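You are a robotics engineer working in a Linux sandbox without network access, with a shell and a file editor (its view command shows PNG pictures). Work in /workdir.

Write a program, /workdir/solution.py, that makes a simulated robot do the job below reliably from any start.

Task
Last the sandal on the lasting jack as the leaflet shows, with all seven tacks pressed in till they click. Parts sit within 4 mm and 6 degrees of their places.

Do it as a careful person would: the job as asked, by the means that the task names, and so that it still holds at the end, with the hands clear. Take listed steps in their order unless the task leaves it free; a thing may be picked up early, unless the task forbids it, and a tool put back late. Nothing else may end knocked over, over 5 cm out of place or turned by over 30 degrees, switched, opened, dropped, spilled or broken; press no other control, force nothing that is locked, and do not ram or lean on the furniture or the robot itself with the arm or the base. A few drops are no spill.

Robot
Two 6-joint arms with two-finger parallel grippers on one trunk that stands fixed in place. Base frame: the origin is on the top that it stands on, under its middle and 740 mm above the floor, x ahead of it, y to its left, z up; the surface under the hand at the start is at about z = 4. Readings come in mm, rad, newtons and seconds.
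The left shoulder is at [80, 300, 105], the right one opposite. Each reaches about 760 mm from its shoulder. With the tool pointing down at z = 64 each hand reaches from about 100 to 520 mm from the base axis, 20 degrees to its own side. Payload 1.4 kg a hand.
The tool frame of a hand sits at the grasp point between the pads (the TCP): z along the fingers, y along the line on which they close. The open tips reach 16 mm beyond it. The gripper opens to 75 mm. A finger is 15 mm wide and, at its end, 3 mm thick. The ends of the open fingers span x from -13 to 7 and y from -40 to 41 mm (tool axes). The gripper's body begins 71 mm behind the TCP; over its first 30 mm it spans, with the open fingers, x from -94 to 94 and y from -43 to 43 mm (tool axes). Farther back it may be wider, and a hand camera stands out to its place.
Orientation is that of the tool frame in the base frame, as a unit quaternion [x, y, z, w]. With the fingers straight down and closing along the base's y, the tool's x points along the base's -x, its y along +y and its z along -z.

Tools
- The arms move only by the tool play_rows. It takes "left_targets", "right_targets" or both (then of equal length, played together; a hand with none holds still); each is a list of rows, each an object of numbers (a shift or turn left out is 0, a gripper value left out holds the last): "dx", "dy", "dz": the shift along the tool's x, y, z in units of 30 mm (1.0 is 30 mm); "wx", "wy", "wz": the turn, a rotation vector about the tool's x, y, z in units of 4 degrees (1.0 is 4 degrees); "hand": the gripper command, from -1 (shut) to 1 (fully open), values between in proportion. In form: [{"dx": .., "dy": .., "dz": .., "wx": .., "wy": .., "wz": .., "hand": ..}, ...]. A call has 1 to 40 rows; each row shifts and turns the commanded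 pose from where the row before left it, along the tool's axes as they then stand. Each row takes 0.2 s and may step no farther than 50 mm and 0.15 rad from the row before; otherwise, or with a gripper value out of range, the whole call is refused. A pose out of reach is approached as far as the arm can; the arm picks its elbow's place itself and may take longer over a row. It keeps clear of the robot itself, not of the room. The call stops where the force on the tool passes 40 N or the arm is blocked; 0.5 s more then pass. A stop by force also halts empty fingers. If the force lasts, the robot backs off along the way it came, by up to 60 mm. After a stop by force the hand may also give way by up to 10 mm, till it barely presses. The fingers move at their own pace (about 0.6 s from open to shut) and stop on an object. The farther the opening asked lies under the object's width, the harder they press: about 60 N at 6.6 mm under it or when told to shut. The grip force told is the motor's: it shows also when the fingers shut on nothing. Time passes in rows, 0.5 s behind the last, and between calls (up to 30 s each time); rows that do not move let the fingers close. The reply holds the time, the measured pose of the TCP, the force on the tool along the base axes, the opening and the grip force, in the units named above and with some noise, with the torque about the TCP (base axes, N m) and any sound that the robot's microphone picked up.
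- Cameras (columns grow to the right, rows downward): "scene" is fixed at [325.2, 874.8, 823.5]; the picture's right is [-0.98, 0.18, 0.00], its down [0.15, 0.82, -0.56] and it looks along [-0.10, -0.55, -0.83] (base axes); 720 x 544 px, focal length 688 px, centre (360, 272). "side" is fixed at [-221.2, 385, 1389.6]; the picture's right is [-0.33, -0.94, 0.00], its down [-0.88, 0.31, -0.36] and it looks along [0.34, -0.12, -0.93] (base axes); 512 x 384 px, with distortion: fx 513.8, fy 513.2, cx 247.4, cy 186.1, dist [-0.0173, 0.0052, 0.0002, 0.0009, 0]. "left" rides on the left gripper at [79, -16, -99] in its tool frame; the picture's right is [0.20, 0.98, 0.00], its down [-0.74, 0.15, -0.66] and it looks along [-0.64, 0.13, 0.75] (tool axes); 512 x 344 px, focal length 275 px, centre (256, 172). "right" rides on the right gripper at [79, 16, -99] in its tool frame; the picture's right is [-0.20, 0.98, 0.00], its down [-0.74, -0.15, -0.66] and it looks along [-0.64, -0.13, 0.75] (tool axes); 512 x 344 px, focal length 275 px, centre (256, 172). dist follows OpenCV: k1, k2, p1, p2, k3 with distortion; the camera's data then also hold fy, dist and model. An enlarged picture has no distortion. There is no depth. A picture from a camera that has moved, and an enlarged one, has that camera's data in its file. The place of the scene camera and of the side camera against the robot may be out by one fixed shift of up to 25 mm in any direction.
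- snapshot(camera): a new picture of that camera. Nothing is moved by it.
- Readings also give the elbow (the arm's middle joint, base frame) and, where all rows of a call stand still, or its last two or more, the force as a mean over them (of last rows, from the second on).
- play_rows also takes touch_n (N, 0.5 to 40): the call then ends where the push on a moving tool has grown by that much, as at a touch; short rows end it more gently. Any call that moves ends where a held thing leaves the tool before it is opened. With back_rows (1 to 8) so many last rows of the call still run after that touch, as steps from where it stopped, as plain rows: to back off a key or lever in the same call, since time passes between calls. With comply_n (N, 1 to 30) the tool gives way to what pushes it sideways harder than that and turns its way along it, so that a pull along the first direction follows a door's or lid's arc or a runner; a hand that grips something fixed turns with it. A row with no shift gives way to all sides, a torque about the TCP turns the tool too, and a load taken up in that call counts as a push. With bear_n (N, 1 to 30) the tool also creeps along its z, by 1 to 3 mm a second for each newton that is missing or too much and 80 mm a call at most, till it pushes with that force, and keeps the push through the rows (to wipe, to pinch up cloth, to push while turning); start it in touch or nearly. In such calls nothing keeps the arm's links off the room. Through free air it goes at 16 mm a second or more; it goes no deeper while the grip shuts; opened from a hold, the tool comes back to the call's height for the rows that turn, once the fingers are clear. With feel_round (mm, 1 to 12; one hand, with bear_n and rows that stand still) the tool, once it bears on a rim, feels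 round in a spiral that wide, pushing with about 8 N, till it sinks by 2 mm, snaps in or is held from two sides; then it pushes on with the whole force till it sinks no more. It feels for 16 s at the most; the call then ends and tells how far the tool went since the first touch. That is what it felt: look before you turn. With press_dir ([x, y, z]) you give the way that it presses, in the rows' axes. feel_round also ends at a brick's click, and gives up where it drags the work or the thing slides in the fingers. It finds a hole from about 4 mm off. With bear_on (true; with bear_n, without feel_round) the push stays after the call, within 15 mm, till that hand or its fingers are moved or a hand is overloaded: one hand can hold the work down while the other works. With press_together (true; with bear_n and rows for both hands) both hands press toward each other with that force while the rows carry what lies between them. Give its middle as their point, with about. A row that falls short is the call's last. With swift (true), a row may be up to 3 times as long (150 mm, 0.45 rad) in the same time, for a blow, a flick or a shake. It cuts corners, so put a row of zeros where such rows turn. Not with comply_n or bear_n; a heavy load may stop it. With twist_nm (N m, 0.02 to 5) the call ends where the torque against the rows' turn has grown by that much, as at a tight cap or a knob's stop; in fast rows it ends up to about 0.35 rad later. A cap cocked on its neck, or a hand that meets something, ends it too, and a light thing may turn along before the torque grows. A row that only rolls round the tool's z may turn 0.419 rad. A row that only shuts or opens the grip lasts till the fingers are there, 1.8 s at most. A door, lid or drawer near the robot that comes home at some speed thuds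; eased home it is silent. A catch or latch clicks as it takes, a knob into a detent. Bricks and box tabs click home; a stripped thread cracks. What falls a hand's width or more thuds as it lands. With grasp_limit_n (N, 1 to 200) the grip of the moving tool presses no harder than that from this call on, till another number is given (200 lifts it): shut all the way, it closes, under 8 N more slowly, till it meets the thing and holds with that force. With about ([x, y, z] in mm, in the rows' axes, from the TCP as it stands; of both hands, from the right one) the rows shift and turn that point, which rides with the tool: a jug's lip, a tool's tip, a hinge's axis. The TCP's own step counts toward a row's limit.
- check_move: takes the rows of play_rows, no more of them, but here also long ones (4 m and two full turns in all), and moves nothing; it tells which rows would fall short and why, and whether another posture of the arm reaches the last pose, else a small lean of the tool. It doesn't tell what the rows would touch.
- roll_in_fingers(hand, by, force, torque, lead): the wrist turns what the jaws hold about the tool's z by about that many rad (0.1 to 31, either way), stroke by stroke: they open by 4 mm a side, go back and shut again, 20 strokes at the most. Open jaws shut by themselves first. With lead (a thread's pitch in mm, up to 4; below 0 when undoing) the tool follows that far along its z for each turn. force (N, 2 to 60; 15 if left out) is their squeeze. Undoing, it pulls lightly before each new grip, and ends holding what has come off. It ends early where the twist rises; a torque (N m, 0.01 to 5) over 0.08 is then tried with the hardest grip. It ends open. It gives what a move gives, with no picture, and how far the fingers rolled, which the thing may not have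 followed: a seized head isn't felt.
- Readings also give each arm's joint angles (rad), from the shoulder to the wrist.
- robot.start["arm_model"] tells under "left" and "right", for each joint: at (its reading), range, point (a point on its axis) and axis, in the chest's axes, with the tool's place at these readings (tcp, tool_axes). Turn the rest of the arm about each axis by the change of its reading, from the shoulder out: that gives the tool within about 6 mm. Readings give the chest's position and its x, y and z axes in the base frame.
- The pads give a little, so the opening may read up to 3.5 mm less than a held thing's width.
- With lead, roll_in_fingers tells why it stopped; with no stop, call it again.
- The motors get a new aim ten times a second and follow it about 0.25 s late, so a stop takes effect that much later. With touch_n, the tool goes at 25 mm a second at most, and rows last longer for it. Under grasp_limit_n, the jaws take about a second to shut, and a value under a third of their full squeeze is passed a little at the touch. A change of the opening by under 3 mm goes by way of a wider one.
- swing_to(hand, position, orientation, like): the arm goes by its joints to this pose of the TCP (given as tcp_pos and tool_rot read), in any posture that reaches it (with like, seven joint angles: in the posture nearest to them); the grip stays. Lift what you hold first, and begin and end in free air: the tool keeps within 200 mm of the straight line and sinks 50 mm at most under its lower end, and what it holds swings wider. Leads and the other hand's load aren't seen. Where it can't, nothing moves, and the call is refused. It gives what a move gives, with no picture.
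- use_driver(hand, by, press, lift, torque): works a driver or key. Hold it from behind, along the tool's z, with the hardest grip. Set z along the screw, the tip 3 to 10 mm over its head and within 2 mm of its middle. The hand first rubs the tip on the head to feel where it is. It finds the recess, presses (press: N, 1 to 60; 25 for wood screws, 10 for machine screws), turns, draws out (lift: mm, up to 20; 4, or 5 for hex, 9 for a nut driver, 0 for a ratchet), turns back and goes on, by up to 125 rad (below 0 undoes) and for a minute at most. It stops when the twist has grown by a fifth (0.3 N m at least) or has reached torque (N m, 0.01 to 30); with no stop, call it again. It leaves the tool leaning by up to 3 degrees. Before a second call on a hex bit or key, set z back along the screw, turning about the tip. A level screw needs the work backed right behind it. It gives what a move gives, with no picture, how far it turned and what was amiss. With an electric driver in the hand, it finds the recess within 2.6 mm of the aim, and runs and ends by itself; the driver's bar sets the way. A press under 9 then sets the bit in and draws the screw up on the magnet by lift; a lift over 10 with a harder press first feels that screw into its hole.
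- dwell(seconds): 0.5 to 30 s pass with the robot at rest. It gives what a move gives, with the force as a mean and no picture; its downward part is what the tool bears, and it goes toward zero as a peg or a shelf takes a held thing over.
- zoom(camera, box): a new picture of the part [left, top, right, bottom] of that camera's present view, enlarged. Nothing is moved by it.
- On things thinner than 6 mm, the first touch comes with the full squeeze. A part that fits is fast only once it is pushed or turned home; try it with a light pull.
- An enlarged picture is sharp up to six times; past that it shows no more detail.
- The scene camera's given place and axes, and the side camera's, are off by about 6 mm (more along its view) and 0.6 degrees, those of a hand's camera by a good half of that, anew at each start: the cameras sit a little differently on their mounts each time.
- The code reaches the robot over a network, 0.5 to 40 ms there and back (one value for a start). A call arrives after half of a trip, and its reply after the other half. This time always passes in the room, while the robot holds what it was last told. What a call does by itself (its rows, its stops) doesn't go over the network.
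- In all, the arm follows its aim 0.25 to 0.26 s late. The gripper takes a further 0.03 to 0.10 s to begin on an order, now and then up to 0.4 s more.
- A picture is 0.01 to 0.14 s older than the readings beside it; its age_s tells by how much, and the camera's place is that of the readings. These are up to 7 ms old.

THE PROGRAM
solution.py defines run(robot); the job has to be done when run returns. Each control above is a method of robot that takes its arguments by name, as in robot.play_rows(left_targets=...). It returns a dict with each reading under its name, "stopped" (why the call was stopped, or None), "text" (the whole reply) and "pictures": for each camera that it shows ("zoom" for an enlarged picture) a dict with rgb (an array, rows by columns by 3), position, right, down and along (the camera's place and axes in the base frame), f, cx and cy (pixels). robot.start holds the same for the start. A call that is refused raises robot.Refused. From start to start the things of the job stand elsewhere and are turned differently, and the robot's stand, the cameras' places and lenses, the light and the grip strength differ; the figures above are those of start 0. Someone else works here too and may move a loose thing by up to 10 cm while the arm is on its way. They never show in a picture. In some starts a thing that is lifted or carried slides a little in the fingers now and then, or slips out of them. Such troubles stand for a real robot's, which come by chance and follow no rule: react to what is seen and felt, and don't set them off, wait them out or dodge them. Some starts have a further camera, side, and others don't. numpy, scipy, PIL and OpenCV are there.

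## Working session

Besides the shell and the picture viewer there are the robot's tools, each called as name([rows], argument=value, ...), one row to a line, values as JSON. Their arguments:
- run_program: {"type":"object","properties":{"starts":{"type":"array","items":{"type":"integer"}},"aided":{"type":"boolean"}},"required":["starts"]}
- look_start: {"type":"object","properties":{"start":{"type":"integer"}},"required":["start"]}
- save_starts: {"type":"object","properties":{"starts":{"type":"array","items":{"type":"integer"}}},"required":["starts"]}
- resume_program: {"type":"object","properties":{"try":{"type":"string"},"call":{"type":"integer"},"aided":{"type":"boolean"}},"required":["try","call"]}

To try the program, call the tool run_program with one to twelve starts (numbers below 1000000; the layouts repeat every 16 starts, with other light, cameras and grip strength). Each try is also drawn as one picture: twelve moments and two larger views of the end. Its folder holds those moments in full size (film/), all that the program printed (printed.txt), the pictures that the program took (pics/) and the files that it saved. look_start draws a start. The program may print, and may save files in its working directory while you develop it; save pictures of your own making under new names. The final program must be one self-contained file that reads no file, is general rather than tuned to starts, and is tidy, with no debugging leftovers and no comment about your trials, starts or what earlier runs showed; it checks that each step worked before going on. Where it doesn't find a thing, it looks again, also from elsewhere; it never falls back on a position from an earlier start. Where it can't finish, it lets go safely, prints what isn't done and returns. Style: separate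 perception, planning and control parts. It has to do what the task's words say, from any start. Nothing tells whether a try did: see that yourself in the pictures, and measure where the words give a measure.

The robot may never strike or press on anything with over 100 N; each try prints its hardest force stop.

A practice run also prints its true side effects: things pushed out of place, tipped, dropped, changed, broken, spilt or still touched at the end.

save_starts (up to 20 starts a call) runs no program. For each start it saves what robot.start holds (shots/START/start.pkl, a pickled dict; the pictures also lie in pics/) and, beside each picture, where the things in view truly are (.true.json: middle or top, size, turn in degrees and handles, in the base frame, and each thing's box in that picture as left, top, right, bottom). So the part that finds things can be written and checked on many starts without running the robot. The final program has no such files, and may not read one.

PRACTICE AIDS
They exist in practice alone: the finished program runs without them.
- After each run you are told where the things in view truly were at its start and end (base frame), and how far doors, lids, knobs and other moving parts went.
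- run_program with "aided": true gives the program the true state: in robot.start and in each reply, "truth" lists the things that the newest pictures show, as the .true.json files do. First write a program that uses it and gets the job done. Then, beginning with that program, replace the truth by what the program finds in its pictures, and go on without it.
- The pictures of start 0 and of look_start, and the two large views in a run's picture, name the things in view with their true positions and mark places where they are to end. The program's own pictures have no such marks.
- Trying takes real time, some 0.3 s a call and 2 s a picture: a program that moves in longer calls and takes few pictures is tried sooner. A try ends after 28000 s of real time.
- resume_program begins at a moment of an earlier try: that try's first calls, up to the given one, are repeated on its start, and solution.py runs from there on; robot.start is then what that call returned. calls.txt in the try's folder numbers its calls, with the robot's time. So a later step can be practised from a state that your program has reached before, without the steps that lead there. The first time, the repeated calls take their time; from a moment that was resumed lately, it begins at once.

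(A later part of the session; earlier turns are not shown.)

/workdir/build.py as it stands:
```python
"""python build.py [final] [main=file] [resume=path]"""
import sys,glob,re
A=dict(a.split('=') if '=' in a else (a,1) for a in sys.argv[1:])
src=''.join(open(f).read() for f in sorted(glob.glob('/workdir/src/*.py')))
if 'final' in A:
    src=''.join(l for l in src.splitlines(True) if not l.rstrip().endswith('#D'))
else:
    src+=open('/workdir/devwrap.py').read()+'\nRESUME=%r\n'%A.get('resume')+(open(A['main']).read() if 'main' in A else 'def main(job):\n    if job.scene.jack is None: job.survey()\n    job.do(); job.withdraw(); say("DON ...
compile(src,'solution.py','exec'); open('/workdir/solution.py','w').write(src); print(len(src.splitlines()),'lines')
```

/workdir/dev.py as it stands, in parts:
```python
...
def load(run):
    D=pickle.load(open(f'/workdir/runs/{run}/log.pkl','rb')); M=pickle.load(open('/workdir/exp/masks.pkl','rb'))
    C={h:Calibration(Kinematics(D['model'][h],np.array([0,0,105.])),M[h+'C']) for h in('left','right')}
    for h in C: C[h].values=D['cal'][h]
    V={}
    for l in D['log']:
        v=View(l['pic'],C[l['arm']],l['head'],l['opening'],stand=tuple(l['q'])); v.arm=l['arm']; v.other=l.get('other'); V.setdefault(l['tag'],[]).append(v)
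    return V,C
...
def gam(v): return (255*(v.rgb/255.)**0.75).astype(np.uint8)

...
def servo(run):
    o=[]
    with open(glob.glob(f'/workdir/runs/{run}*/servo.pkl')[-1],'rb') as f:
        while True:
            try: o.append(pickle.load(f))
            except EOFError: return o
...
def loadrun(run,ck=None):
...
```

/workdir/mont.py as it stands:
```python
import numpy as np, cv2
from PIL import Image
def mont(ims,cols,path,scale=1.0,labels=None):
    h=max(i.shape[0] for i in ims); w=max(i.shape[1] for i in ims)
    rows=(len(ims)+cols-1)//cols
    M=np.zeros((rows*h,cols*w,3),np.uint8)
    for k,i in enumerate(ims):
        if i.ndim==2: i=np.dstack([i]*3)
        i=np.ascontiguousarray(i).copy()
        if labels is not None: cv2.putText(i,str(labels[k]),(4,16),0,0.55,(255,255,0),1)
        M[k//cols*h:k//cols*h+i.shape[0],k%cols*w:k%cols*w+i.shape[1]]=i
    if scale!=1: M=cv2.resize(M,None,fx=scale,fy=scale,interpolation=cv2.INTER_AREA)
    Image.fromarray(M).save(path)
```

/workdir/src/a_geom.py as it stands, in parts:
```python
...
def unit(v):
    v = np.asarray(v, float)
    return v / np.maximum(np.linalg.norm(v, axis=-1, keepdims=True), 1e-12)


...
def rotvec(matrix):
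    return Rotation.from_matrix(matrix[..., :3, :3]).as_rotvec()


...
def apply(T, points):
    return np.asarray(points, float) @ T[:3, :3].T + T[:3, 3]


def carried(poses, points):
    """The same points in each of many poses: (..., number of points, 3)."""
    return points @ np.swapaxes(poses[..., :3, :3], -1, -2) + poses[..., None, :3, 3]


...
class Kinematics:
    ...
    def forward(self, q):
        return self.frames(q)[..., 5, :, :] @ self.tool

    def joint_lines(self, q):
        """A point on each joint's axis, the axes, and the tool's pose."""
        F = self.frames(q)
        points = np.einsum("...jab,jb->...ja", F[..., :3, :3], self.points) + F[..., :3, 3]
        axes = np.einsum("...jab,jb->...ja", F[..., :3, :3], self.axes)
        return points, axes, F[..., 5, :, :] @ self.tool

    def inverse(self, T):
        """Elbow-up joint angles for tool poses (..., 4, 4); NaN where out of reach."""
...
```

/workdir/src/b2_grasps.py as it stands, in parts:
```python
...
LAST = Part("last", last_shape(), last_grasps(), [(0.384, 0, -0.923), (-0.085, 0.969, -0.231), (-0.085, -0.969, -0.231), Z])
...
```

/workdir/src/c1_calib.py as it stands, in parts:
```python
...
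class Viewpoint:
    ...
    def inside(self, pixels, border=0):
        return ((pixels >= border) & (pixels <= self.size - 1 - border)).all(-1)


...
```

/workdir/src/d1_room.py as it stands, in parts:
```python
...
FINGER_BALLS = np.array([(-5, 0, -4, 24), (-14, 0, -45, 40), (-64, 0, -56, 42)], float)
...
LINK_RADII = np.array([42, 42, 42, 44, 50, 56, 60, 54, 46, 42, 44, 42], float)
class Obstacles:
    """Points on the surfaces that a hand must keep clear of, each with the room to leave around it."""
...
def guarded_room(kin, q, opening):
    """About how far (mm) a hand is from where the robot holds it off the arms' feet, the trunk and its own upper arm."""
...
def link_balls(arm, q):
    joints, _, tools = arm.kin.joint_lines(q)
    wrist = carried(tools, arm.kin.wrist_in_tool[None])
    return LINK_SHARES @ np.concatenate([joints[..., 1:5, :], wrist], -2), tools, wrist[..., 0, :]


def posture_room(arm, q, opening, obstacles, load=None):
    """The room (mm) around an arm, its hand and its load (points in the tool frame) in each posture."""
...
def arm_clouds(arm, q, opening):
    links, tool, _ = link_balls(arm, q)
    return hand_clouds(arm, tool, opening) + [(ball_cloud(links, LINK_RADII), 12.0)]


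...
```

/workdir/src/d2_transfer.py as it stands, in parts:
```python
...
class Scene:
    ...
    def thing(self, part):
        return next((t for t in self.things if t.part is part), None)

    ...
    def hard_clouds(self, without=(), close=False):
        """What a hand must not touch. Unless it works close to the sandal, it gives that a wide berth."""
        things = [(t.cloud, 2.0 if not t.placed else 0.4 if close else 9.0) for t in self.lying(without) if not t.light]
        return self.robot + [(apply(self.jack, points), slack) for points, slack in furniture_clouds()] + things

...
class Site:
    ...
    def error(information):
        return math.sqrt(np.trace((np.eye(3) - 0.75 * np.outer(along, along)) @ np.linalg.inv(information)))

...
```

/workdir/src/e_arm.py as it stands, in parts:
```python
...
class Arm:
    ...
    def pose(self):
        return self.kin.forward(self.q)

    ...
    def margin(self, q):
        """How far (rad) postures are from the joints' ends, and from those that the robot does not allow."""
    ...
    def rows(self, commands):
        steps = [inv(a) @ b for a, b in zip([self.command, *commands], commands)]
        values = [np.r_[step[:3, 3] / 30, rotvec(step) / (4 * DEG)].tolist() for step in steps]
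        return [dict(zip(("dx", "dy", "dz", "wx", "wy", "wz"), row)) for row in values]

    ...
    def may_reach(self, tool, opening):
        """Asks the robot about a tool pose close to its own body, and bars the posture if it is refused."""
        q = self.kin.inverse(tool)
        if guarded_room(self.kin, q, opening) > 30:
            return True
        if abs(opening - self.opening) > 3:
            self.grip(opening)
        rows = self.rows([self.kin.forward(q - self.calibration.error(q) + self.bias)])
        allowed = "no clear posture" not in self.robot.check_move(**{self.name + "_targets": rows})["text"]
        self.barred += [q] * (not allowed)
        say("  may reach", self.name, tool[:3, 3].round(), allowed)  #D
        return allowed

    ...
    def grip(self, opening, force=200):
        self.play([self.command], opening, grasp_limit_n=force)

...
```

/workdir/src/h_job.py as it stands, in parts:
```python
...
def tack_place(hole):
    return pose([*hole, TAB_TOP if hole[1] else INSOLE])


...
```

```bash
cd /workdir && python - <<'E'
import cv2,numpy as np
a=cv2.imread('runs/044_start20/film/09_1228s.png'); b=cv2.imread('runs/044_start20/o/0802_m.jpg'); c=cv2.imread('runs/044_start20/o/0803_m.jpg'); d=cv2.imread('runs/044_start20/o/0368_m.jpg');e=cv2.imread('runs/044_start20/o/0369_m.jpg')
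o=np.vstack([np.hstack([b,c]),np.hstack([d,e])]); cv2.imwrite('/tmp/a.png',o)
from dev import *
job,views=loadrun('044_start20','0807')
arm=job.arms[0]
S=[s for s in servo('044_start20') if s['call'] in(807,371)]
for s in S:
    q=s['after']+arm.calibration.error(s['after'])
    j,ax,T=arm.kin.joint_lines(q)
    print(j.round(), T.round(2), 'guard',guarded_room(arm.kin,q,12),'margin',arm.margin(q), arm.kin.margin(q))
    links,tools,wrist=link_balls(arm,q[None])
    outer = np.r_[arm.balls[:13], FINGER_BALLS + [0, 0, 0, 3]]
    apart = np.linalg.norm(carried(tools, outer[:, :3])[:, :, None] - links[:, None, :11], axis=3)- outer[:, 3:] - LINK_RADII[:11]
    print('self',apart.min(), np.unravel_index(apart.argmin(),apart.shape), posture_room(arm,q[None],12,Obstacles(job.scene.hard_clouds(close=True))))
    bal=carried(tools,arm.balls[:,:3])[0]; print(bal[9].round(), bal[-1].round())
print(arm.kin.low if hasattr(arm.kin,'low') else vars(arm.kin).keys())
E
```

```text
[[ 59. 300.  61.]
 [ 72. 285. 102.]
 [-50. 414. 297.]
 [122. 230. 293.]
 [179. 169. 300.]
 [183. 152. 250.]] [[ -0.18   0.89   0.41 228.82]
 [  0.34   0.45  -0.83  58.28]
 [ -0.92  -0.01  -0.39 158.72]
 [  0.     0.     0.     1.  ]] guard 109.37108331521344 margin 0.34255370513635386 0.488990435762656
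self 70.91470124557858 (np.int64(0), np.int64(12), np.int64(10)) [-1.85]
[156. 167. 121.] [171. 176. 261.]
[[  59.  300.   61.]
 [  79.  299.  102.]
 [-113.  307.  283.]
 [ 136.  297.  317.]
 [ 218.  293.  296.]
 [ 203.  264.  255.]] [[ -0.17   0.92   0.35 242.03]
 [  0.31   0.39  -0.87 163.74]
 [ -0.94  -0.04  -0.35 167.6 ]
 [  0.     0.     0.     1.  ]] guard 72.09149298600147 margin 0.3677996920922515 0.36197676740762197
self 61.99793006434609 (np.int64(0), np.int64(0), np.int64(10)) [12.96]
[176. 275. 125.] [193. 289. 265.]
[-2.58 -1.54  0.54 -1.54  0.18 -2.06]
```

View /tmp/a.png

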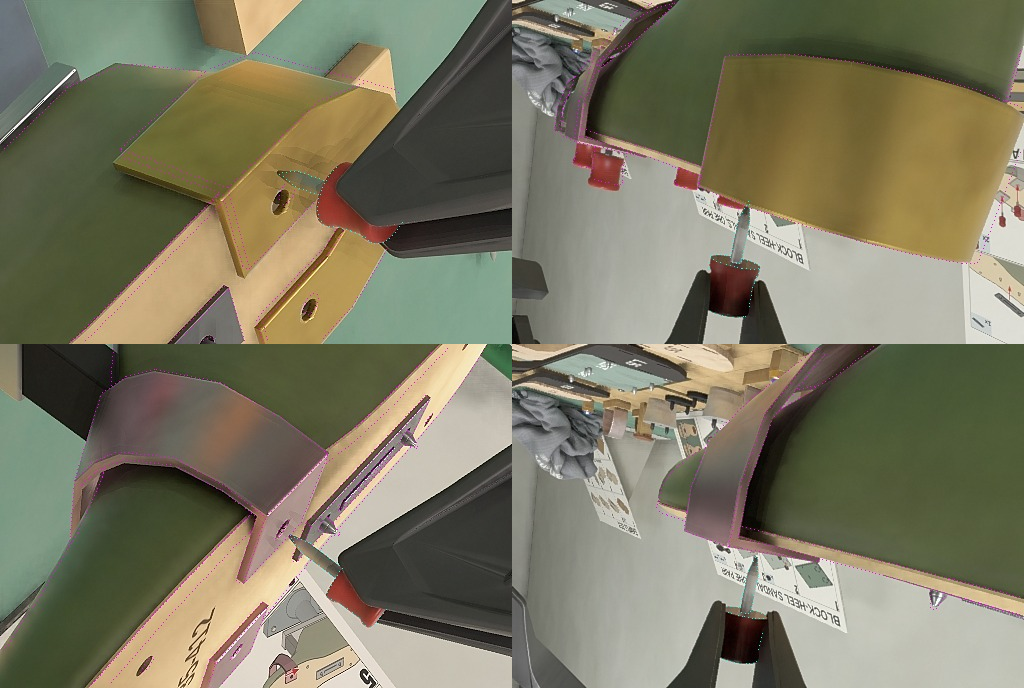

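```bash
cd /workdir && sed -n '797,799p' runs/044_start20/calls.txt | cut -c1-300; python - <<'E'
from dev import *
import pickle
job,views=loadrun('044_start20','0807')
arm=job.arms[0]; print(arm.force, job.arms[1].q.round(2), job.arms[1].pose[:3,3].round())
j,_,T=job.arms[1].kin.joint_lines(job.arms[1].q); print(j.round())
o=Obstacles(arm_clouds(job.arms[1],job.arms[1].q,75)); print(posture_room(arm,arm.q[None],12,o))
E
grep -n "def __call__\|def call\|TEXT" devwrap.py | head
```

```text
797 1142.7 s play_rows
798 1143.8 s play_rows
799 1145.0 s play_rows
[-0.8 -0.3  0.5] [ 1.07 -0.23  1.91  0.78  1.47  1.37] [173.  38. 207.]
[[  59. -300.   61.]
 [  68. -282.  102.]
 [  37. -335.  359.]
 [ 156. -116.  394.]
 [ 193.  -48.  362.]
 [ 187.  -53.  310.]]
[20.]
12:        def call(**kw):
17:            if odd: say('TEXT', odd)
```

View /workdir/runs/044_start20/film/09_1228s.png

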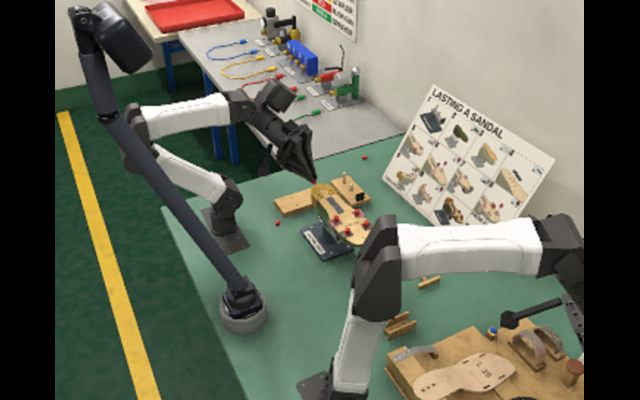

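```bash
cd /workdir && grep -h "heard" runs/044_start20/log.txt | sed 's/ cpu *[0-9]*|/|/' | cut -c1-140; sed -n '/^ 360 /,/^ 438 /p' runs/044_start20/log.txt | sed 's/ cpu *[0-9]*|/|/; s/  */ /g; s/\[ /[/g; s/ \]/]/g' | grep "pressed\|lined\|measured\|short\|in hand\|watch" | cut -c1-150; ls runs/044_start20/o | awk -F_ '($1>=405 && $1<=500)' | tr '\n' ' '
```

```text
 112  227s| TEXT ['heard: thud', 'stopped in row 17 (right hand): the held thing left the tool; the commanded pose is now the measured one']
 433  637s| TEXT ['heard: snap', 'stops so far: 1']
 495  712s| TEXT ['heard: snap', 'stops so far: 1']
 636  899s| TEXT ['heard: snap', 'stops so far: 1']
 677  973s| TEXT ['heard: snap', 'stops so far: 1']
 360 556s| in hand tack 0.9 0.68 [0.4 -0.4 1.3] [-0. 0. -0.]
 362 564s| watch 16 0.66 [[0.6, -0.8, 0.2]] own 1.09
 365 568s| measured 2 0.78 0.81 | 0.95 1.50 base [1. -0.8 -0.2] [0.4 -0.4 0.2] held [1. -0.2 -1.4] [1.6 -1.2 1.3] [-0.8, -0.6, -0.1]
 369 570s| measured 4 0.77 1.66 | 0.95 2.92 base [0.5 0.3 0.3] [-0.1 -0.1 -0.4] held [-0.3 0.1 0.4] [2.8 0.1 1.2] [-0.5, -1.3, 0.1]
 369 570s| lined up [[-0.2, -0.3, -0.3]]
 370 572s| short [[-0.2, -1.5, 2.5]] [0.1 0.7 -0.2] [0.9 -0.7 0.8]
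 371 574s| pressed 4 [[-1.1 -2.4 10.5]] [-1.4 -0.4 3.4] False
 372 575s| pressed 6.5 [[-0.4 -4.3 6.6]] [-1.7 0.9 8.] False
 373 577s| pressed 9.5 [[-0.8 -4.9 5.]] [-2.6 2.7 12.2] False
 375 578s| pressed 13 [[-0.9 -6.9 3.1]] [-3.5 4.7 16.3] False
 377 580s| TEXT ['stops so far: 1', 'stopped in row 6 (left hand): the arm was blocked; the commanded pose is now the measured one']
 377 580s| pressed 17 [[5.8 -2.3 14.8]] [0.5 -0.8 -0.2] False
 383 586s| watch 19 0.52 [[0.6, -0.8, 0.2]] own 1.07
 385 586s| measured 2 0.78 0.89 | 0.93 1.36 base [-0.8 -0.3 -0.2] [-0.4 -0. -1.] held [-0.1 -0. 0.2] [1.3 0.3 -0.1] [-1.2, -1.1, -0.0]
 385 586s| lined up [[0.8, -0.1, 0.8]]
 391 589s| measured 4 0.78 1.81 | 0.94 2.75 base [0.3 0.8 0.6] [-0. -0. 0.] held [-0.3 0.1 0.4] [2.4 0.1 1.1] [-0.3, -1.3, 0.6]
 391 589s| lined up [[0.1, -0.8, -0.3]]
 397 593s| measured 4 0.75 1.81 | 0.95 2.72 base [0.7 -0.4 -0.8] [-0. 0.1 0.2] held [0.2 -0.1 -0.3] [2.1 -0.2 0.7] [-0.3, -1.5, -0.2]
 397 593s| lined up [[-1.1, 0.1, 1.1]]
 401 597s| short [[-1.5, -0.6, 0.3]] [-0.1 -0.2 0.3] [0.1 -1.3 1.3]
 402 599s| pressed 4 [[-0.9 -2.4 4.7]] [0. 0.4 5.6] False
 403 600s| pressed 6.5 [[-0.3 -3.8 -2.5]] [-1.5 2.3 5.8] False
 404 602s| pressed 9.5 [[-0.6 -4.5 -4.7]] [-2.2 4.5 15.9] False
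 407 604s| in hand tack 0.83 0.67 [-1.2 -0.3 0.1] [-0. 0. 0.]
 413 618s| watch 17 0.65 [[0.7, -0.3, 0.6]] own 1.09
 416 622s| measured 2 0.71 0.85 | 0.96 1.30 base [-0. 0.9 -1.7] [0.6 0.3 -0.2] held [-0.1 -0.1 0.2] [1.7 -3.2 0.5] [0.1, -4.2, 2.7]
 424 628s| measured 4 0.66 1.70 | 0.92 2.47 base [0.4 -0.1 0.1] [-0. -0.1 -0.2] held [-0.4 0. 0.7] [0.6 -0.4 0.1] [0.0, -5.8, 3.4]
 424 628s| lined up [[0.1, 0.9, 0.3]]
 428 630s| measured 4 0.65 1.72 | 0.93 2.59 base [-0.1 0. 0.1] [0. 0. -0.] held [0.1 0.1 -0.1] [0.5 0.1 0.8] [0.1, -5.4, 3.4]
 428 630s| lined up [[0.0, 0.3, 0.4]]
 429 631s| short [[0.6, 0.4, 0.7]] [0.1 0. 0.] [0.1 -0.1 1.1]
 430 633s| pressed 4 [[1.1 -1.7 8.6]] [3. -2.4 3.1] False
 431 634s| pressed 6.5 [[1.7 -2.6 3.1]] [0.3 0. 5.4] False
 432 636s| pressed 9.5 [[1.8 -3.4 -4.2]] [0.8 0.1 10.1] False
 433 637s| pressed 13 [[1.4 -5.3 -7.6]] [-0.6 0.9 14.3] True
0407_inhand.jpg 0415_m.jpg 0416_m.jpg 0423_m.jpg 0424_m.jpg 0427_m.jpg 0428_m.jpg 0437_i.jpg 0438_i.jpg 0441_refit.jpg 0454_refit.jpg 0457_refit.jpg 0471_inhand.jpg 0475_m.jpg 0477_m.jpg 0478_m.jpg 0487_m.jpg 0488_m.jpg 0490_m.jpg 0491_m.jpg 
```

```bash
cd /workdir && ./ov 044_start20 0423 0424 0427 0437 0438 0490
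```

```text
['0423_m', '0424_m', '0427_m', '0437_i', '0438_i', '0490_m']
```

View /tmp/a.png

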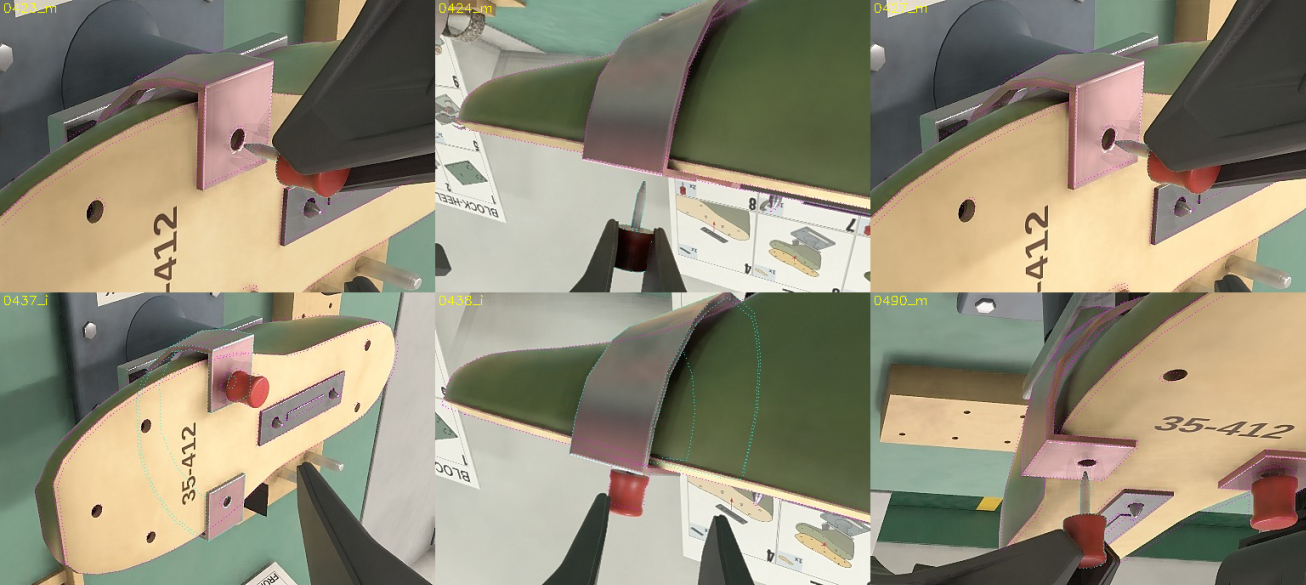

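```bash
cd /workdir && sed -n 138,160p dev.py; python - <<'E'
from dev import *
job,views=loadrun('044_start20','0807')
print(type(views), len(views))
last=job.scene.thing(LAST).pose
T=last@tack_place((140,-27))
ims=[]
items=views.items() if isinstance(views,dict) else enumerate(views)
for k,v in items:
    c=apply(inv(v.pose)@T,np.array([[0,0,6.]]))[0]
    if c[2]<30: continue
    px=v.f*c[:2]/c[2]+v.centre; sc=v.f/c[2]
    el=unit(v.pose[:3,3]-T[:3,3])[2]
    if int(k)>436 and v.inside(px[None],10)[0] and sc>1.8 and abs(el)<0.75:
        up=apply(inv(v.pose)@T,np.array([[0,0,16.]]))[0]; d=v.f*up[:2]/up[2]+v.centre-px
        ang=math.degrees(math.atan2(d[0],-d[1]))
        M=cv2.getRotationMatrix2D(tuple(px),ang,4/sc); M[:,2]+=np.array([80,80])-px
        im=cv2.warpAffine(gam(v),M,(160,160))[...,::-1].copy(); cv2.putText(im,str(k),(2,12),0,0.45,(0,255,255),1); ims.append(im)
print(len(ims)); ims=ims[::max(1,len(ims)//32+1)]
o=np.zeros((160*4,160*8,3),np.uint8)
for n,i in enumerate(ims[:32]): o[n//8*160:n//8*160+160,n%8*160:n%8*160+160]=i
cv2.imwrite('/tmp/a.png',o)
E
```

```text
def loadrun(run,ck=None):
    d=f'/workdir/sv/{run}' if isinstance(run,int) else f'/workdir/runs/{run}'
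    S=pickle.load(open(f'{d}/ck/{ck}.pkl' if ck else sorted(glob.glob(d+'/ck/*.pkl'))[-1],'rb'))
    class R: start={}
    g=dict(globals()); g['_STATE']={}
    w=open('/workdir/devwrap.py').read(); exec(w[w.index('def restore'):w.index('def run(')],g)
    job=g['restore'](R(),S); A={a.name:a for a in job.arms}; V=[]
    with open(d+'/views.pkl','rb') as f:
        while True:
            try: r=pickle.load(f)
            except EOFError: break
            T=r['told']; pic=dict(f=r['f'],cx=r['centre'][0]+.5,cy=r['centre'][1]+.5,rgb=cv2.imdecode(np.frombuffer(r['png'],np.uint8),1),position=T[:3,3],right=T[:3,0],down=T[:3,1],along=T[:3,2])
            ld=r['load'] and (next(p for p in PARTS if p.name==r['load'][0]).mesh,r['load'][1])
            b=r.get('beside'); b=b and Hand(b[0],r.get('bstand') or (b[0],r['call']),b[1],b[2],b[3] and (next(p for p in PARTS if p.name==b[3][0]).mesh,b[3][1]))
            v=View(pic,A[r['arm']].calibration,r['heading'],Hand(r['arm'],r['stand'],np.eye(4),r['opening'],ld),b); v.call=r['call']; v.truth=r['truth']; V.append(v)
    return job,V
def sheet(ims,cols,path='/tmp/a.png',sc=1):
    h=max(i.shape[0] for i in ims); w=max(i.shape[1] for i in ims); rows=-(-len(ims)//cols); o=np.zeros((rows*h,cols*w,3),np.uint8)
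    for k,i in enumerate(ims): o[k//cols*h:k//cols*h+i.shape[0],k%cols*w:k%cols*w+i.shape[1]]=i
    if sc!=1: o=cv2.resize(o,None,fx=sc,fy=sc,interpolation=cv2.INTER_AREA if sc<1 else cv2.INTER_CUBIC)
    cv2.imwrite(path,o[...,::-1])
<class 'list'> 306
0
```

View /tmp/a.png

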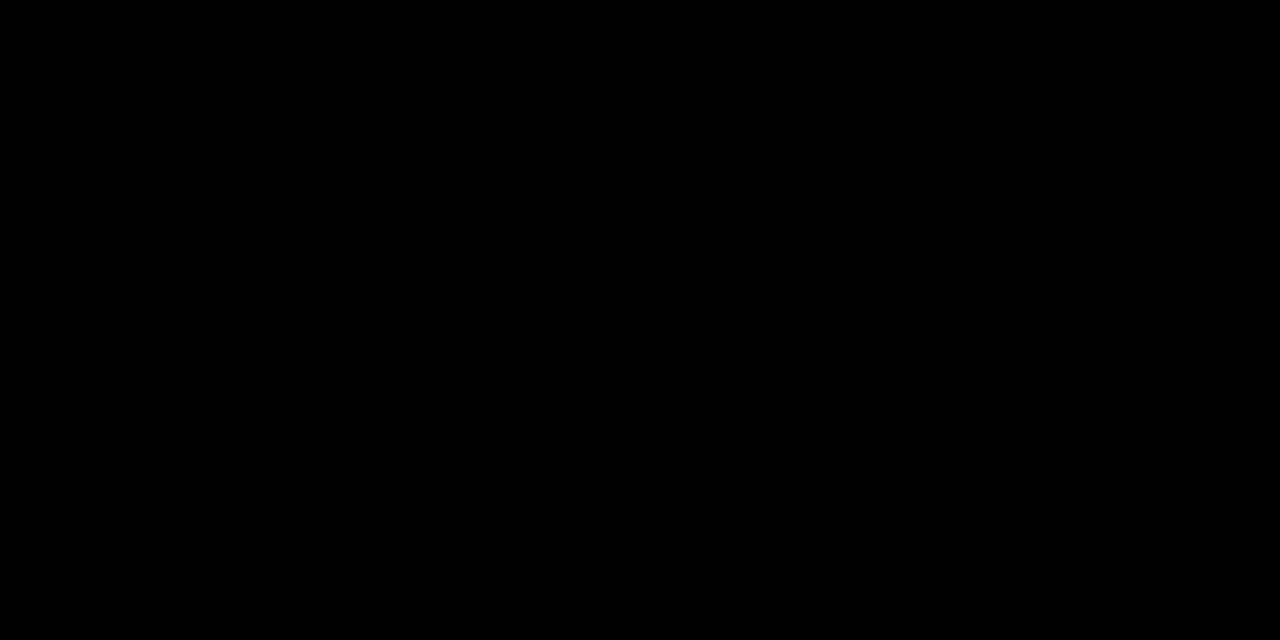

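```bash
cd /workdir && python - <<'E'
from dev import *
job,views=loadrun('044_start20','0807')
last=job.scene.thing(LAST).pose
T=last@tack_place((140,-27))
ims=[]
for v in views:
    c=apply(inv(v.pose)@T,np.array([[0,0,6.]]))[0]
    if c[2]<30: continue
    px=v.f*c[:2]/c[2]+v.centre; sc=v.f/c[2]
    el=unit(v.pose[:3,3]-T[:3,3])[2]
    if v.call>436 and v.inside(px[None],10)[0] and sc>1.8 and abs(el)<0.75:
        up=apply(inv(v.pose)@T,np.array([[0,0,16.]]))[0]; d=v.f*up[:2]/up[2]+v.centre-px
        ang=math.degrees(math.atan2(d[0],-d[1]))
        M=cv2.getRotationMatrix2D(tuple(px),ang,4/sc); M[:,2]+=np.array([80,80])-px
        im=cv2.warpAffine(gam(v),M,(160,160))[...,::-1].copy(); cv2.putText(im,str(v.call),(2,12),0,0.45,(0,255,255),1); ims.append(im)
print(len(ims)); ims=ims[:16]+ims[16::max(1,(len(ims)-16)//8+1)]
o=np.zeros((160*3,160*8,3),np.uint8)
for n,i in enumerate(ims[:24]): o[n//8*160:n//8*160+160,n%8*160:n%8*160+160]=i
cv2.imwrite('/tmp/a.png',o)
E
```

```text
35
```

View /tmp/a.png

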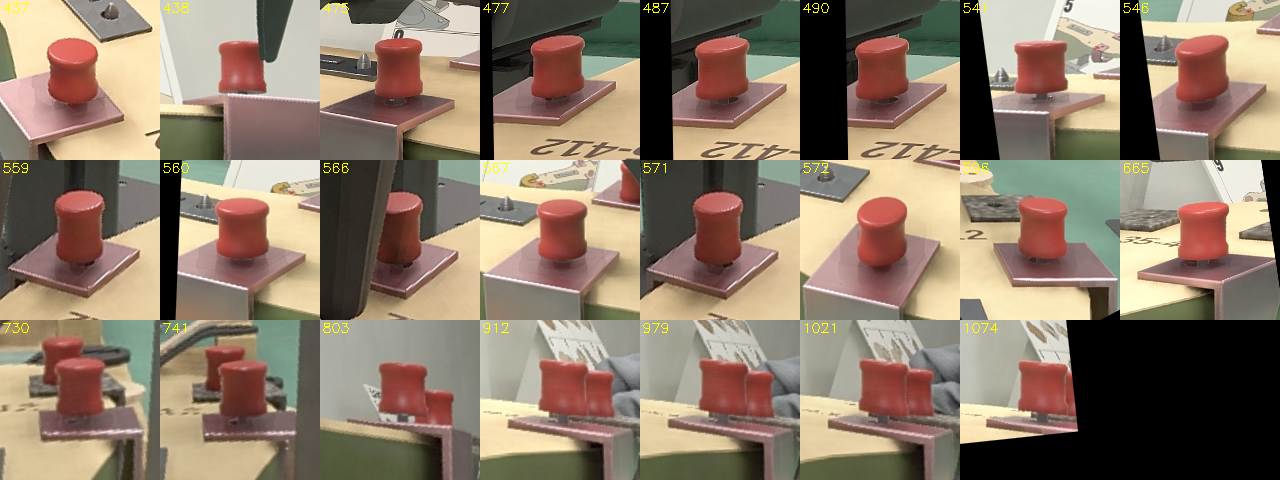

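```bash
cd /workdir && cat > exp/m20.py <<'E'
def main(job):
    rng=np.random.default_rng(int(job.arms[0].reading[0,3]*1000+job.arms[1].reading[2,3]*77)%100000); out=[]
    for arm in job.arms:
        qs=[np.array([0.05,-0.81,2.49,0.58,0.55,-0.58])+d for d in (0,np.array([0.017,-0.013,0.016,-0.1,0,0.07]))] if arm.name=='left' else []
        while len(qs)<220:
            T=pose(rng.uniform([90,-260,10],[330,330,260]),Rotation.random(random_state=rng).as_matrix())
            if T[2,2]>0.2: continue
            q=arm.kin.inverse(T)
            if not arm.kin.margin(q)>0.03 or q[2]<1.9: continue
            g=guarded_room(arm.kin,q,12)
            if g<0 or g>110 and rng.random()<0.8 or posture_room(arm,q[None],12,Obstacles([],-1e3))[0]<0: continue
            qs.append(q)
        arm.grip(12)
        for q in qs:
            try: text=job.robot.check_move(**{arm.name+'_targets':arm.rows([arm.kin.forward(q)])})['text']
            except job.robot.Refused as e: text='refused '+str(e)
            out.append((arm.name,q,text))
    pickle.dump(out,open('guard.pkl','wb'))
E
python build.py main=exp/m20.py
```

```text
3329 lines
```

run_program(starts=[20,2])

```text
start 20: the program ran to its end; ended at 9 s after 442 calls; force stops 0; side effects: none; picture: runs/045_start20/film.png
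truly, at the start (base frame, mm): flat-soled last middle [423.0, 227.0, 56.0], turned -90.0 degrees; punched insole middle [413.0, -43.0, 15.0], turned -90.0 degrees; short shank middle [477.0, -169.0, 1.0], turned 68.0 degrees; pink vamp strap middle [376.0, 207.0, 12.0], turned 168.0 degrees; glitter toe band middle [171.0, -52.0, 16.0], turned 126.0 degrees; gold heel piece middle [146.0, 153.0, 14.0], turned -95.0 degrees; lasting tack middle [247.0, 16.0, 6.0], turned 0.0 degrees; lasting tack middle [236.0, 89.0, 16.0], turned 97.0 degrees; lasting tack middle [330.0, 82.0, 6.0], turned 168.0 degrees; lasting tack middle [213.0, 412.0, 6.0], turned -24.0 degrees; lasting tack middle [344.0, 11.0, 6.0], turned -160.0 degrees; lasting tack middle [282.0, -8.0, 6.0], turned -23.0 degrees; lasting tack middle [180.0, 54.0, 6.0], turned 60.0 degrees; jewel stud middle [438.0, -294.0, 22.0], turned 0.0 degrees; tall silver strap middle [470.0, -362.0, 34.0], turned 0.0 degrees; left footbed middle [311.0, -354.0, 33.0], turned 0.0 degrees
truly, at the end (base frame, mm): flat-soled last middle [423.0, 227.0, 56.0], turned -90.0 degrees; punched insole middle [413.0, -43.0, 15.0], turned -90.0 degrees; short shank middle [477.0, -169.0, 1.0], turned 68.0 degrees; pink vamp strap middle [376.0, 207.0, 12.0], turned 168.0 degrees; glitter toe band middle [171.0, -52.0, 16.0], turned 126.0 degrees; gold heel piece middle [146.0, 153.0, 14.0], turned -95.0 degrees; lasting tack middle [247.0, 16.0, 6.0], turned 0.0 degrees; lasting tack middle [236.0, 89.0, 16.0], turned 97.0 degrees; lasting tack middle [330.0, 82.0, 6.0], turned 168.0 degrees; lasting tack middle [213.0, 412.0, 6.0], turned -24.0 degrees; lasting tack middle [344.0, 11.0, 6.0], turned -160.0 degrees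; lasting tack middle [282.0, -8.0, 6.0], turned -23.0 degrees; lasting tack middle [180.0, 54.0, 6.0], turned 60.0 degrees; jewel stud middle [438.0, -294.0, 22.0], turned 0.0 degrees; tall silver strap middle [470.0, -362.0, 34.0], turned 0.0 degrees; left footbed middle [311.0, -354.0, 33.0], turned 0.0 degrees

start 2: the program ran to its end; ended at 7 s after 442 calls; force stops 0; side effects: none; picture: runs/045_start2/film.png
truly, at the start (base frame, mm): flat-soled last middle [423.0, 127.0, 56.0], turned -90.0 degrees; punched insole middle [413.0, -143.0, 15.0], turned -90.0 degrees; short shank middle [499.0, -163.0, 1.0], turned -156.0 degrees; pink vamp strap middle [367.0, 88.0, 17.0], turned 22.0 degrees; glitter toe band middle [125.0, -108.0, 16.0], turned 66.0 degrees; gold heel piece middle [145.0, 32.0, 14.0], turned -105.0 degrees; lasting tack middle [346.0, -87.0, 6.0], turned 18.0 degrees; lasting tack middle [210.0, -99.0, 6.0], turned 26.0 degrees; lasting tack middle [181.0, 302.0, 6.0], turned -167.0 degrees; lasting tack middle [510.0, 169.0, 6.0], turned -107.0 degrees; lasting tack middle [518.0, -29.0, 6.0], turned 117.0 degrees; lasting tack middle [189.0, 106.0, 6.0], turned 90.0 degrees; lasting tack middle [332.0, 315.0, 6.0], turned -172.0 degrees; jewel stud middle [438.0, -394.0, 22.0], turned 0.0 degrees; bent shank middle [258.0, -372.0, 35.0], turned 0.0 degrees; tall silver strap middle [470.0, -462.0, 34.0], turned 0.0 degrees
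truly, at the end (base frame, mm): flat-soled last middle [423.0, 127.0, 56.0], turned -90.0 degrees; punched insole middle [413.0, -143.0, 15.0], turned -90.0 degrees; short shank middle [499.0, -163.0, 1.0], turned -156.0 degrees; pink vamp strap middle [367.0, 88.0, 17.0], turned 22.0 degrees; glitter toe band middle [125.0, -108.0, 16.0], turned 66.0 degrees; gold heel piece middle [145.0, 32.0, 14.0], turned -105.0 degrees; lasting tack middle [346.0, -87.0, 6.0], turned 18.0 degrees; lasting tack middle [210.0, -99.0, 6.0], turned 26.0 degrees; lasting tack middle [181.0, 302.0, 6.0], turned -167.0 degrees; lasting tack middle [510.0, 169.0, 6.0], turned -107.0 degrees; lasting tack middle [518.0, -29.0, 6.0], turned 117.0 degrees; lasting tack middle [189.0, 106.0, 6.0], turned 90.0 degrees; lasting tack middle [332.0, 315.0, 6.0], turned -172.0 degrees; jewel stud middle [438.0, -394.0, 22.0], turned 0.0 degrees; bent shank middle [258.0, -372.0, 35.0], turned 0.0 degrees; tall silver strap middle [470.0, -462.0, 34.0], turned 0.0 degrees
```

```bash
cd /workdir && python - <<'E'
from dev import *
import re,collections
job,_=loadrun('044_start18')
A={a.name:a for a in job.arms}
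D=[x for r in('045_start20','045_start2') for x in pickle.load(open(f'runs/{r}/guard.pkl','rb'))]
for d in D[:2]: print(d[2][:400])
c=collections.Counter(re.sub(r'[-\d.]+','#',t)[:230] for _,_,t in D)
for k,v in c.most_common(6): print(v,k)
bad=np.array(['no clear posture' in t for _,_,t in D]); g=np.array([guarded_room(A[n].kin,q,12) for n,q,_ in D])
for lo in range(0,130,15): m=(g>=lo)&(g<lo+15); print(lo,m.sum(),bad[m].sum())
E
```

```text
every row is in reach
every row is in reach
764 every row is in reach
27 left hand would fall short: row # (row #: joint # at its end (# is at the shoulder); short by # mm and # rad; another posture of the arm reaches the last pose)
25 right hand would fall short: row # (row #: the arm would meet the robot's body; short by # mm and # rad; no clear posture reaches the last pose from here; it does with the tool turned by [#, #, #] rad about the base axes)
25 right hand would fall short: row # (row #: joint # at its end (# is at the shoulder); short by # mm and # rad; another posture of the arm reaches the last pose)
21 left hand would fall short: row # (row #: the arm would meet the robot's body; short by # mm and # rad; no clear posture reaches the last pose from here; it does with the tool turned by [#, #, #] rad about the base axes)
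6 right hand would fall short: row # (row #: joint # at its end (# is at the shoulder); short by # mm and # rad; no clear posture reaches the last pose from here; it does with the tool turned by [#, #, #] rad about the base axes)
0 64 19
15 98 11
30 107 9
45 109 7
60 128 1
75 131 1
90 113 3
105 44 0
120 23 0
```

```bash
cd /workdir && sed -n 8,24p devwrap.py; python - <<'E'
from dev import *
S=servo('044_start20')
np.set_printoptions(precision=2,suppress=True,linewidth=200)
for s in S:
    c=s['call']
    if s['arm']=='left' and (735<=c<=796) and (len(s['commands'])>3):
        print(c,len(s['commands']),'q',np.round(s['after'],2),'cmd-after',((s['commands'][-1]-s['after'])*1000).round(),'bias',(s['bias']*1000).round())
E
sed -n '/^ 751 /,/^ 790 /p' runs/044_start20/log.txt | grep -v "settle\|so far: 1'\]$" | cut -c1-170 | head -20
```

```text
    print('%4d %4.0fs cpu%3.0f|' % (_STATE['calls'], _STATE['sim'], time.process_time()), *a, file=_LOG, flush=True)
class _Proxy:
    def __init__(s, robot): s.r = robot; s.start = robot.start; s.Refused = robot.Refused
    def __getattr__(s, name):
        def call(**kw):
            _STATE['calls'] += 1
            r = getattr(s.r, name)(**kw); _STATE['sim'] = r.get('time', _STATE['sim']); _STATE['reply'] = r
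            if r.get('truth'): _STATE['truth'] = r['truth']
            odd = [l for l in r['text'].split('\n') if not l.startswith(('time', 'left', 'right', 'chest'))] if name == 'play_rows' else []
            if odd: say('TEXT', odd)
            return r
        return call
def keep_view(arm, v):
    v.call = _STATE['calls']; v.truth = _STATE.get('truth')
    rec = dict(call=v.call, arm=arm.name, f=v.f, centre=v.centre, told=v.told, heading=v.heading, opening=v.hand.opening, stand=v.stand, bstand=v.beside and v.beside.stand, beside=v.beside and (v.beside.name, v.beside.tool, v.beside.opening, (arm.partner.held.part.name, arm.partner.in_hand) if arm.partner.held else None), truth=v.truth,
               load=(arm.held.part.name, arm.in_hand) if arm.held else None, png=cv2.imencode('.jpg', v.rgb, [1, 97, cv2.IMWRITE_JPEG_SAMPLING_FACTOR, 0x111111])[1].tobytes())
    with open('views.pkl', 'ab') as f: pickle.dump(rec, f)
735 6 q [ 0.45 -0.21  1.94  1.13  1.1  -1.02] cmd-after [  8. -12. -27. -21. -11.   5.] bias [  5. -13. -36. -16. -17.   5.]
744 7 q [ 0.44 -0.19  1.75  1.3   1.1  -1.03] cmd-after [  9.  -8. -46.  -0. -10.   8.] bias [  5. -14. -34. -16. -13.   5.]
748 11 q [ 1.09 -0.23  1.48  1.35  1.89 -1.15] cmd-after [ 27. -20. -28. -15.  34.   0.] bias [  5. -14. -34. -16. -13.   5.]
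750 29 q [ 0.8  -0.54  1.58  1.32  1.58  1.8 ] cmd-after [ 28. -35.  -1. -30.  24.  13.] bias [ 21. -15. -27. -18.  24.   3.]
753 33 q [ 1.15 -0.24  2.36  0.47  0.99 -0.74] cmd-after [  9.  -7. -34. -11.  27. -16.] bias [ 27. -25. -13. -22.  25.   7.]
755 5 q [ 1.14 -0.19  2.45  0.34  1.   -0.74] cmd-after [ -5.   5. -36.  -6.  21. -26.] bias [ 14. -17. -22. -13.  25.  -8.]
757 5 q [ 1.13 -0.15  2.49  0.27  1.   -0.75] cmd-after [-12.   8. -35.  -8.   7. -36.] bias [  1.  -5. -34.  -6.  21. -18.]
762 7 q [ 1.13 -0.24  2.36  0.47  1.   -0.75] cmd-after [  1. -16. -42.   5.  17. -25.] bias [  1.  -5. -34.  -6.  21. -18.]
765 15 q [ 0.37 -0.68  2.55  1.06  0.89 -1.29] cmd-after [ 25.  -9.  -7. -56.  -7.  29.] bias [  3.  -8. -35.  -2.  20. -21.]
767 7 q [ 0.4  -0.64  2.72  0.83  0.87 -1.23] cmd-after [ 25.  10. -10. -75. -19.  29.] bias [ 19.  -5. -19. -46.   3.  21.]
769 4 q [ 0.4  -0.64  2.74  0.81  0.87 -1.23] cmd-after [ 24.  14.  -4. -82. -13.  28.] bias [ 21.   0. -17. -60.  -9.  24.]
773 7 q [ 0.39 -0.68  2.56  1.07  0.87 -1.24] cmd-after [ 22.  -5. -19. -51. -10.  25.] bias [ 21.   0. -17. -60.  -9.  24.]
777 12 q [ 1.3   0.05  2.15  1.18  1.68 -0.38] cmd-after [ -3.  -4. -41.   1.  43.  -1.] bias [ 21.   0. -17. -60.  -9.  24.]
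779 5 q [ 1.28  0.1   2.22  1.1   1.73 -0.4 ] cmd-after [-11.  -6. -38.  -7.  43.  -9.] bias [  3.  -5. -29.  -9.  33.   7.]
781 5 q [ 1.28  0.13  2.25  1.04  1.73 -0.41] cmd-after [-17.  -4. -36. -14.  32. -13.] bias [ -5.  -7. -33.  -7.  35.  -1.]
787 7 q [ 1.27  0.03  2.15  1.21  1.74 -0.41] cmd-after [ -9. -20. -43.   5.  35.  -8.] bias [ -5.  -7. -33.  -7.  35.  -1.]
789 24 q [ 0.02 -0.84  2.4   0.68  0.6  -0.64] cmd-after [  8. -19.  11. -91. -13.  62.] bias [ -6. -12. -36.  -2.  34.  -3.]
793 5 q [ 0.05 -0.8   2.48  0.59  0.56 -0.59] cmd-after [ 14. -11.  18. -99. -23.  68.] bias [  4. -13.  -1. -60.  -3.  54.]
 751 1082s cpu169|   audit 0.79 [-0.4 -0.  -0.1] [0.3 0.5 0. ]
 751 1082s cpu169|   audit heel piece 0.97 0.97 0.74 [ 0.6 -0.3  1.1] [ 0.6  0.6 -0.2]
 751 1082s cpu169|   audit shank 0.94 1.97 0.48 [ 0.1 -0.5  0.2] [ 0.6 -0.1 -0.8]
 751 1082s cpu169| STEP heel piece (34, -16) 2
 751 1082s cpu170|   tack costs [None]
 751 1082s cpu173| PICK tack left width 11.9 open 35.9 cost 0.19+0.22 [-0.33 -0.58 -0.75]
 754 1094s cpu173|   refit tack 0.88 1.0 [ 1.1 -0.6  1. ] [ 1.  -1.3 -0. ] [ 0.9 -0.3 -0.1]
 756 1096s cpu173|   refit tack 0.85 2.0 [-0.3  1.3 -0.6] [-0.6  0.9 -1. ] [-0.1  0.3  0.1]
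 761 1100s cpu174|   shut tack 10.4 53.2 for 11.9 [ 0.3 -0.9  0.9] [-0.5  0.1  0.3]
 763 1102s cpu174|   in hand tack 0.78 0.64 [ 1.4 -0.2  0.3] [-0. -0. -0.]
 763 1102s cpu174| LAY tack [155.67 174.17   5.93]
 769 1110s cpu174|   touch 5.5 3.2 [-0.7  1.8  5.2]
 774 1113s cpu174|   refit tack 0.87 1.0 [-5.4  2.1 -0.2] [-0.2  5.7 -1.2] [-0.3 -0.4  0.2]
 775 1113s cpu175|   may reach left [148. 164.  19.] True
 775 1113s cpu175| PICK tack left width 11.9 open 35.9 cost 0.20+0.90 [ 0.07  0.34 -0.94]
 778 1117s cpu175|   refit tack 0.92 1.0 [ 1.   0.9 -0.9] [-0.9 -0.8 -1. ] [-0.1 -0.3 -0. ]
 780 1118s cpu175|   refit tack 0.91 2.0 [-0.1 -0.2 -0.2] [-0.2  0.1  0.2] [ 0.1 -0.  -0.3]
 786 1124s cpu175|   shut tack 10.5 53.5 for 11.9 [-0.8  0.4 -0.1] [-1.  -1.  -0.2]
 788 1126s cpu175|   in hand tack 0.89 0.77 [ 1.  -0.3 -0.1] [-0.  0. -0.]
 788 1126s cpu175| CHECKPOINT tack held
```

```bash
cd /workdir && python - <<'E'
from dev import *
S=servo('044_start20')
job,_=loadrun('044_start18'); A={a.name:a for a in job.arms}
for s in S:
    c=s['call']
    if s['arm']=='left' and len(s['commands'])>10 and s['free'] and 280<c<735:
        k=A['left'].kin; d=k.forward(s['commands'][-1]-s['carrying'])@inv(k.forward(s['after']))
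        p=k.forward(s['after'])[:3,3]
        print(c,(apply(d,p)-p).round(),(rotvec(d)*1000).round(),end=' | ')
print()
# bias sizes in undisturbed runs
for r in('044_start18','044_start27','044_start22'):
    for n in('left','right'):
        L=np.array([s['commands'][-1]-s['after']-s['carrying'] for s in servo(r) if s['arm']==n and len(s['commands'])>10 and s['free']])*1000
        print(r,n,L.mean(0).round(),L.std(0).round(),np.abs(L).max(0).round())
E
sed -n '/^ 375 /,/^ 378 /p' runs/044_start20/log.txt | cut -c1-300 | grep TEXT; sed -n '374,379p' runs/044_start20/calls.txt
```

```text
286 [ 6. -1. -2.] [ 0. 10. 13.] | 297 [-2.  2.  1.] [12.  1. 14.] | 300 [ 2. -1. -0.] [ 0. 13.  9.] | 316 [ 6. -1. -2.] [ 5.  7. 13.] | 342 [ 1. -2. -2.] [-1.  8. 17.] | 362 [ 4. -0. -1.] [2. 5. 8.] | 440 [ 12. -12.  12.] [-45. -37. -10.] | 442 [ 11. -11.  13.] [-48. -41.  -1.] | 446 [-2. -3. 14.] [-39. -44.  -7.] | 448 [-1.  0. 11.] [-41. -54.  -7.] | 453 [ 12. -10.  -1.] [-37. -48.  -9.] | 473 [ 4. -8. 18.] [-43. -44.  -8.] | 499 [ 3. -2. 11.] [-27. -57.  -4.] | 519 [ 7. -7. 12.] [-34. -47.  -6.] | 529 [ 6. -7. 21.] [-35. -48.  -5.] | 573 [ 2. -3.  9.] [-33. -58.  -9.] | 595 [ 0. -6. 18.] [-43. -38. -12.] | 597 [ 4. -5. 10.] [-45. -44.  -8.] | 631 [ 3. -5. 18.] [-36. -44. -11.] | 638 [ 9. -8. 11.] [-35. -51.  -7.] | 654 [ 4. -3.  5.] [-40. -36.  -2.] | 664 [ 7. -8. 10.] [-42. -49.  -8.] | 666 [ 2. -7. 19.] [-34. -43. -10.] | 688 [-2. -1. 14.] [-37. -49.  -6.] | 690 [ 4. -1.  9.] [-31. -43.  -2.] | 716 [  5. -10.  14.] [-30. -39. -11.] | 727 [ 6. -8. 13.] [-37. -49.  -6.] | 
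044_start18 left [ 103.   11.  -51.  -71.   27. -128.] [200.  93. 162. 158. 212. 451.] [ 690.  303.  707.  578.  888. 1715.]
044_start18 right [-0. -5.  4. -6. -1. -1.] [ 3.  9.  8. 16.  5.  5.] [ 7. 22. 15. 54. 10. 10.]
044_start27 left [ 1.  5. -3. -1. -1. -0.] [ 4.  6.  8.  7.  4. 12.] [13. 19. 21. 19.  9. 51.]
044_start27 right [-4.  1. -3.  2. -5. -4.] [4. 6. 6. 5. 4. 5.] [11. 11. 13. 10. 11. 14.]
044_start22 left [ 0.  3. -7.  4. -1.  1.] [3. 7. 9. 8. 4. 5.] [ 6. 17. 24. 20.  9. 10.]
044_start22 right [ 0.  0.  2. -1. -0. -0.] [4. 6. 6. 6. 5. 6.] [ 9. 10. 12. 20. 10. 16.]
 377  580s cpu112| TEXT ['stops so far: 1', 'stopped in row 6 (left hand): the arm was blocked; the commanded pose is now the measured one']
 378  581s cpu112| TEXT ['stops so far: 1']
374 576.7 s check_move
375 578.2 s play_rows
376 578.3 s check_move
377 580.5 s play_rows
378 581.2 s play_rows
379 582.6 s play_rows
```

```bash
cd /workdir && python - <<'E'
from dev import *
for s in servo('044_start18'):
    if s['arm']=='left' and s['free'] and len(s['commands'])>5:
        e=s['commands'][-1]-s['after']-s['carrying']
        if np.abs(e).max()>0.03 or 36<s['call']<56: print(s['call'],len(s['commands']),s['commands'][-1].round(2),(e*1000).round())
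E
grep -n TEXT runs/044_start18/log.txt | head -3; sed -n '/^def servo/,/^def check/p' dev.py; grep -n "def keep_servo" -A3 devwrap.py; ls -la runs/044_start18/*.pkl
```

```text
42 22 [1.1  0.72 1.02 1.18 1.05 1.28] [  4.   9. -12.  10.  -6.   1.]
44 19 [0.14 0.47 1.46 0.87 1.5  1.6 ] [-1. -3. 10. -4.  4.  6.]
46 11 [-0.1   0.81  1.12  1.12  0.95  0.95] [ -4.   9. -10.   8.  -8.  -9.]
48 26 [ 0.12  0.37  1.46  1.24  0.79 -1.41] [-2. -4. -1.  7.  2. -8.]
136 23 [ 0.4  -0.    1.55  1.26  0.91  1.76] [ 30.  37.  13.  -3. -30.  47.]
138 16 [0.85 0.08 1.23 1.3  1.38 1.29] [ 199.  190. -108.  -75. -160.  -43.]
140 14 [-0.46  0.16  1.35  0.95  1.52 -0.05] [465.  87. 103. -94.  97. 119.]
142 25 [0.09 0.27 2.01 1.23 0.48 1.95] [ 468.  167.  -44. -218. -128.  227.]
144 20 [ 0.14 -0.23  1.9   1.12  0.48  0.54] [  690.  -303.  -141.  -414.  -154. -1081.]
156 23 [-0.45  0.04  1.33  0.95  1.52 -0.07] [  107.   -12.  -707.  -578.   888. -1715.]
def servo(run):
    o=[]
    with open(glob.glob(f'/workdir/runs/{run}*/servo.pkl')[-1],'rb') as f:
        while True:
            try: o.append(pickle.load(f))
            except EOFError: return o
def checkpoint(*a): pass
25:def keep_servo(d):
26-    with open('servo.pkl', 'ab') as f: pickle.dump(dict(d, call=_STATE['calls']), f)
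27-def draw(tag, v, items):
28-    im = (255 * (v.rgb / 255.) ** 0.8).astype(np.uint8); cols = [(255, 0, 255), (0, 255, 255), (255, 255, 0), (255, 128, 0)]
-rw-r--r-- 1 agent agent   94043 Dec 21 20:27 runs/044_start18/servo.pkl
-rw-r--r-- 1 agent agent 5040609 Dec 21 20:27 runs/044_start18/views.pkl
```

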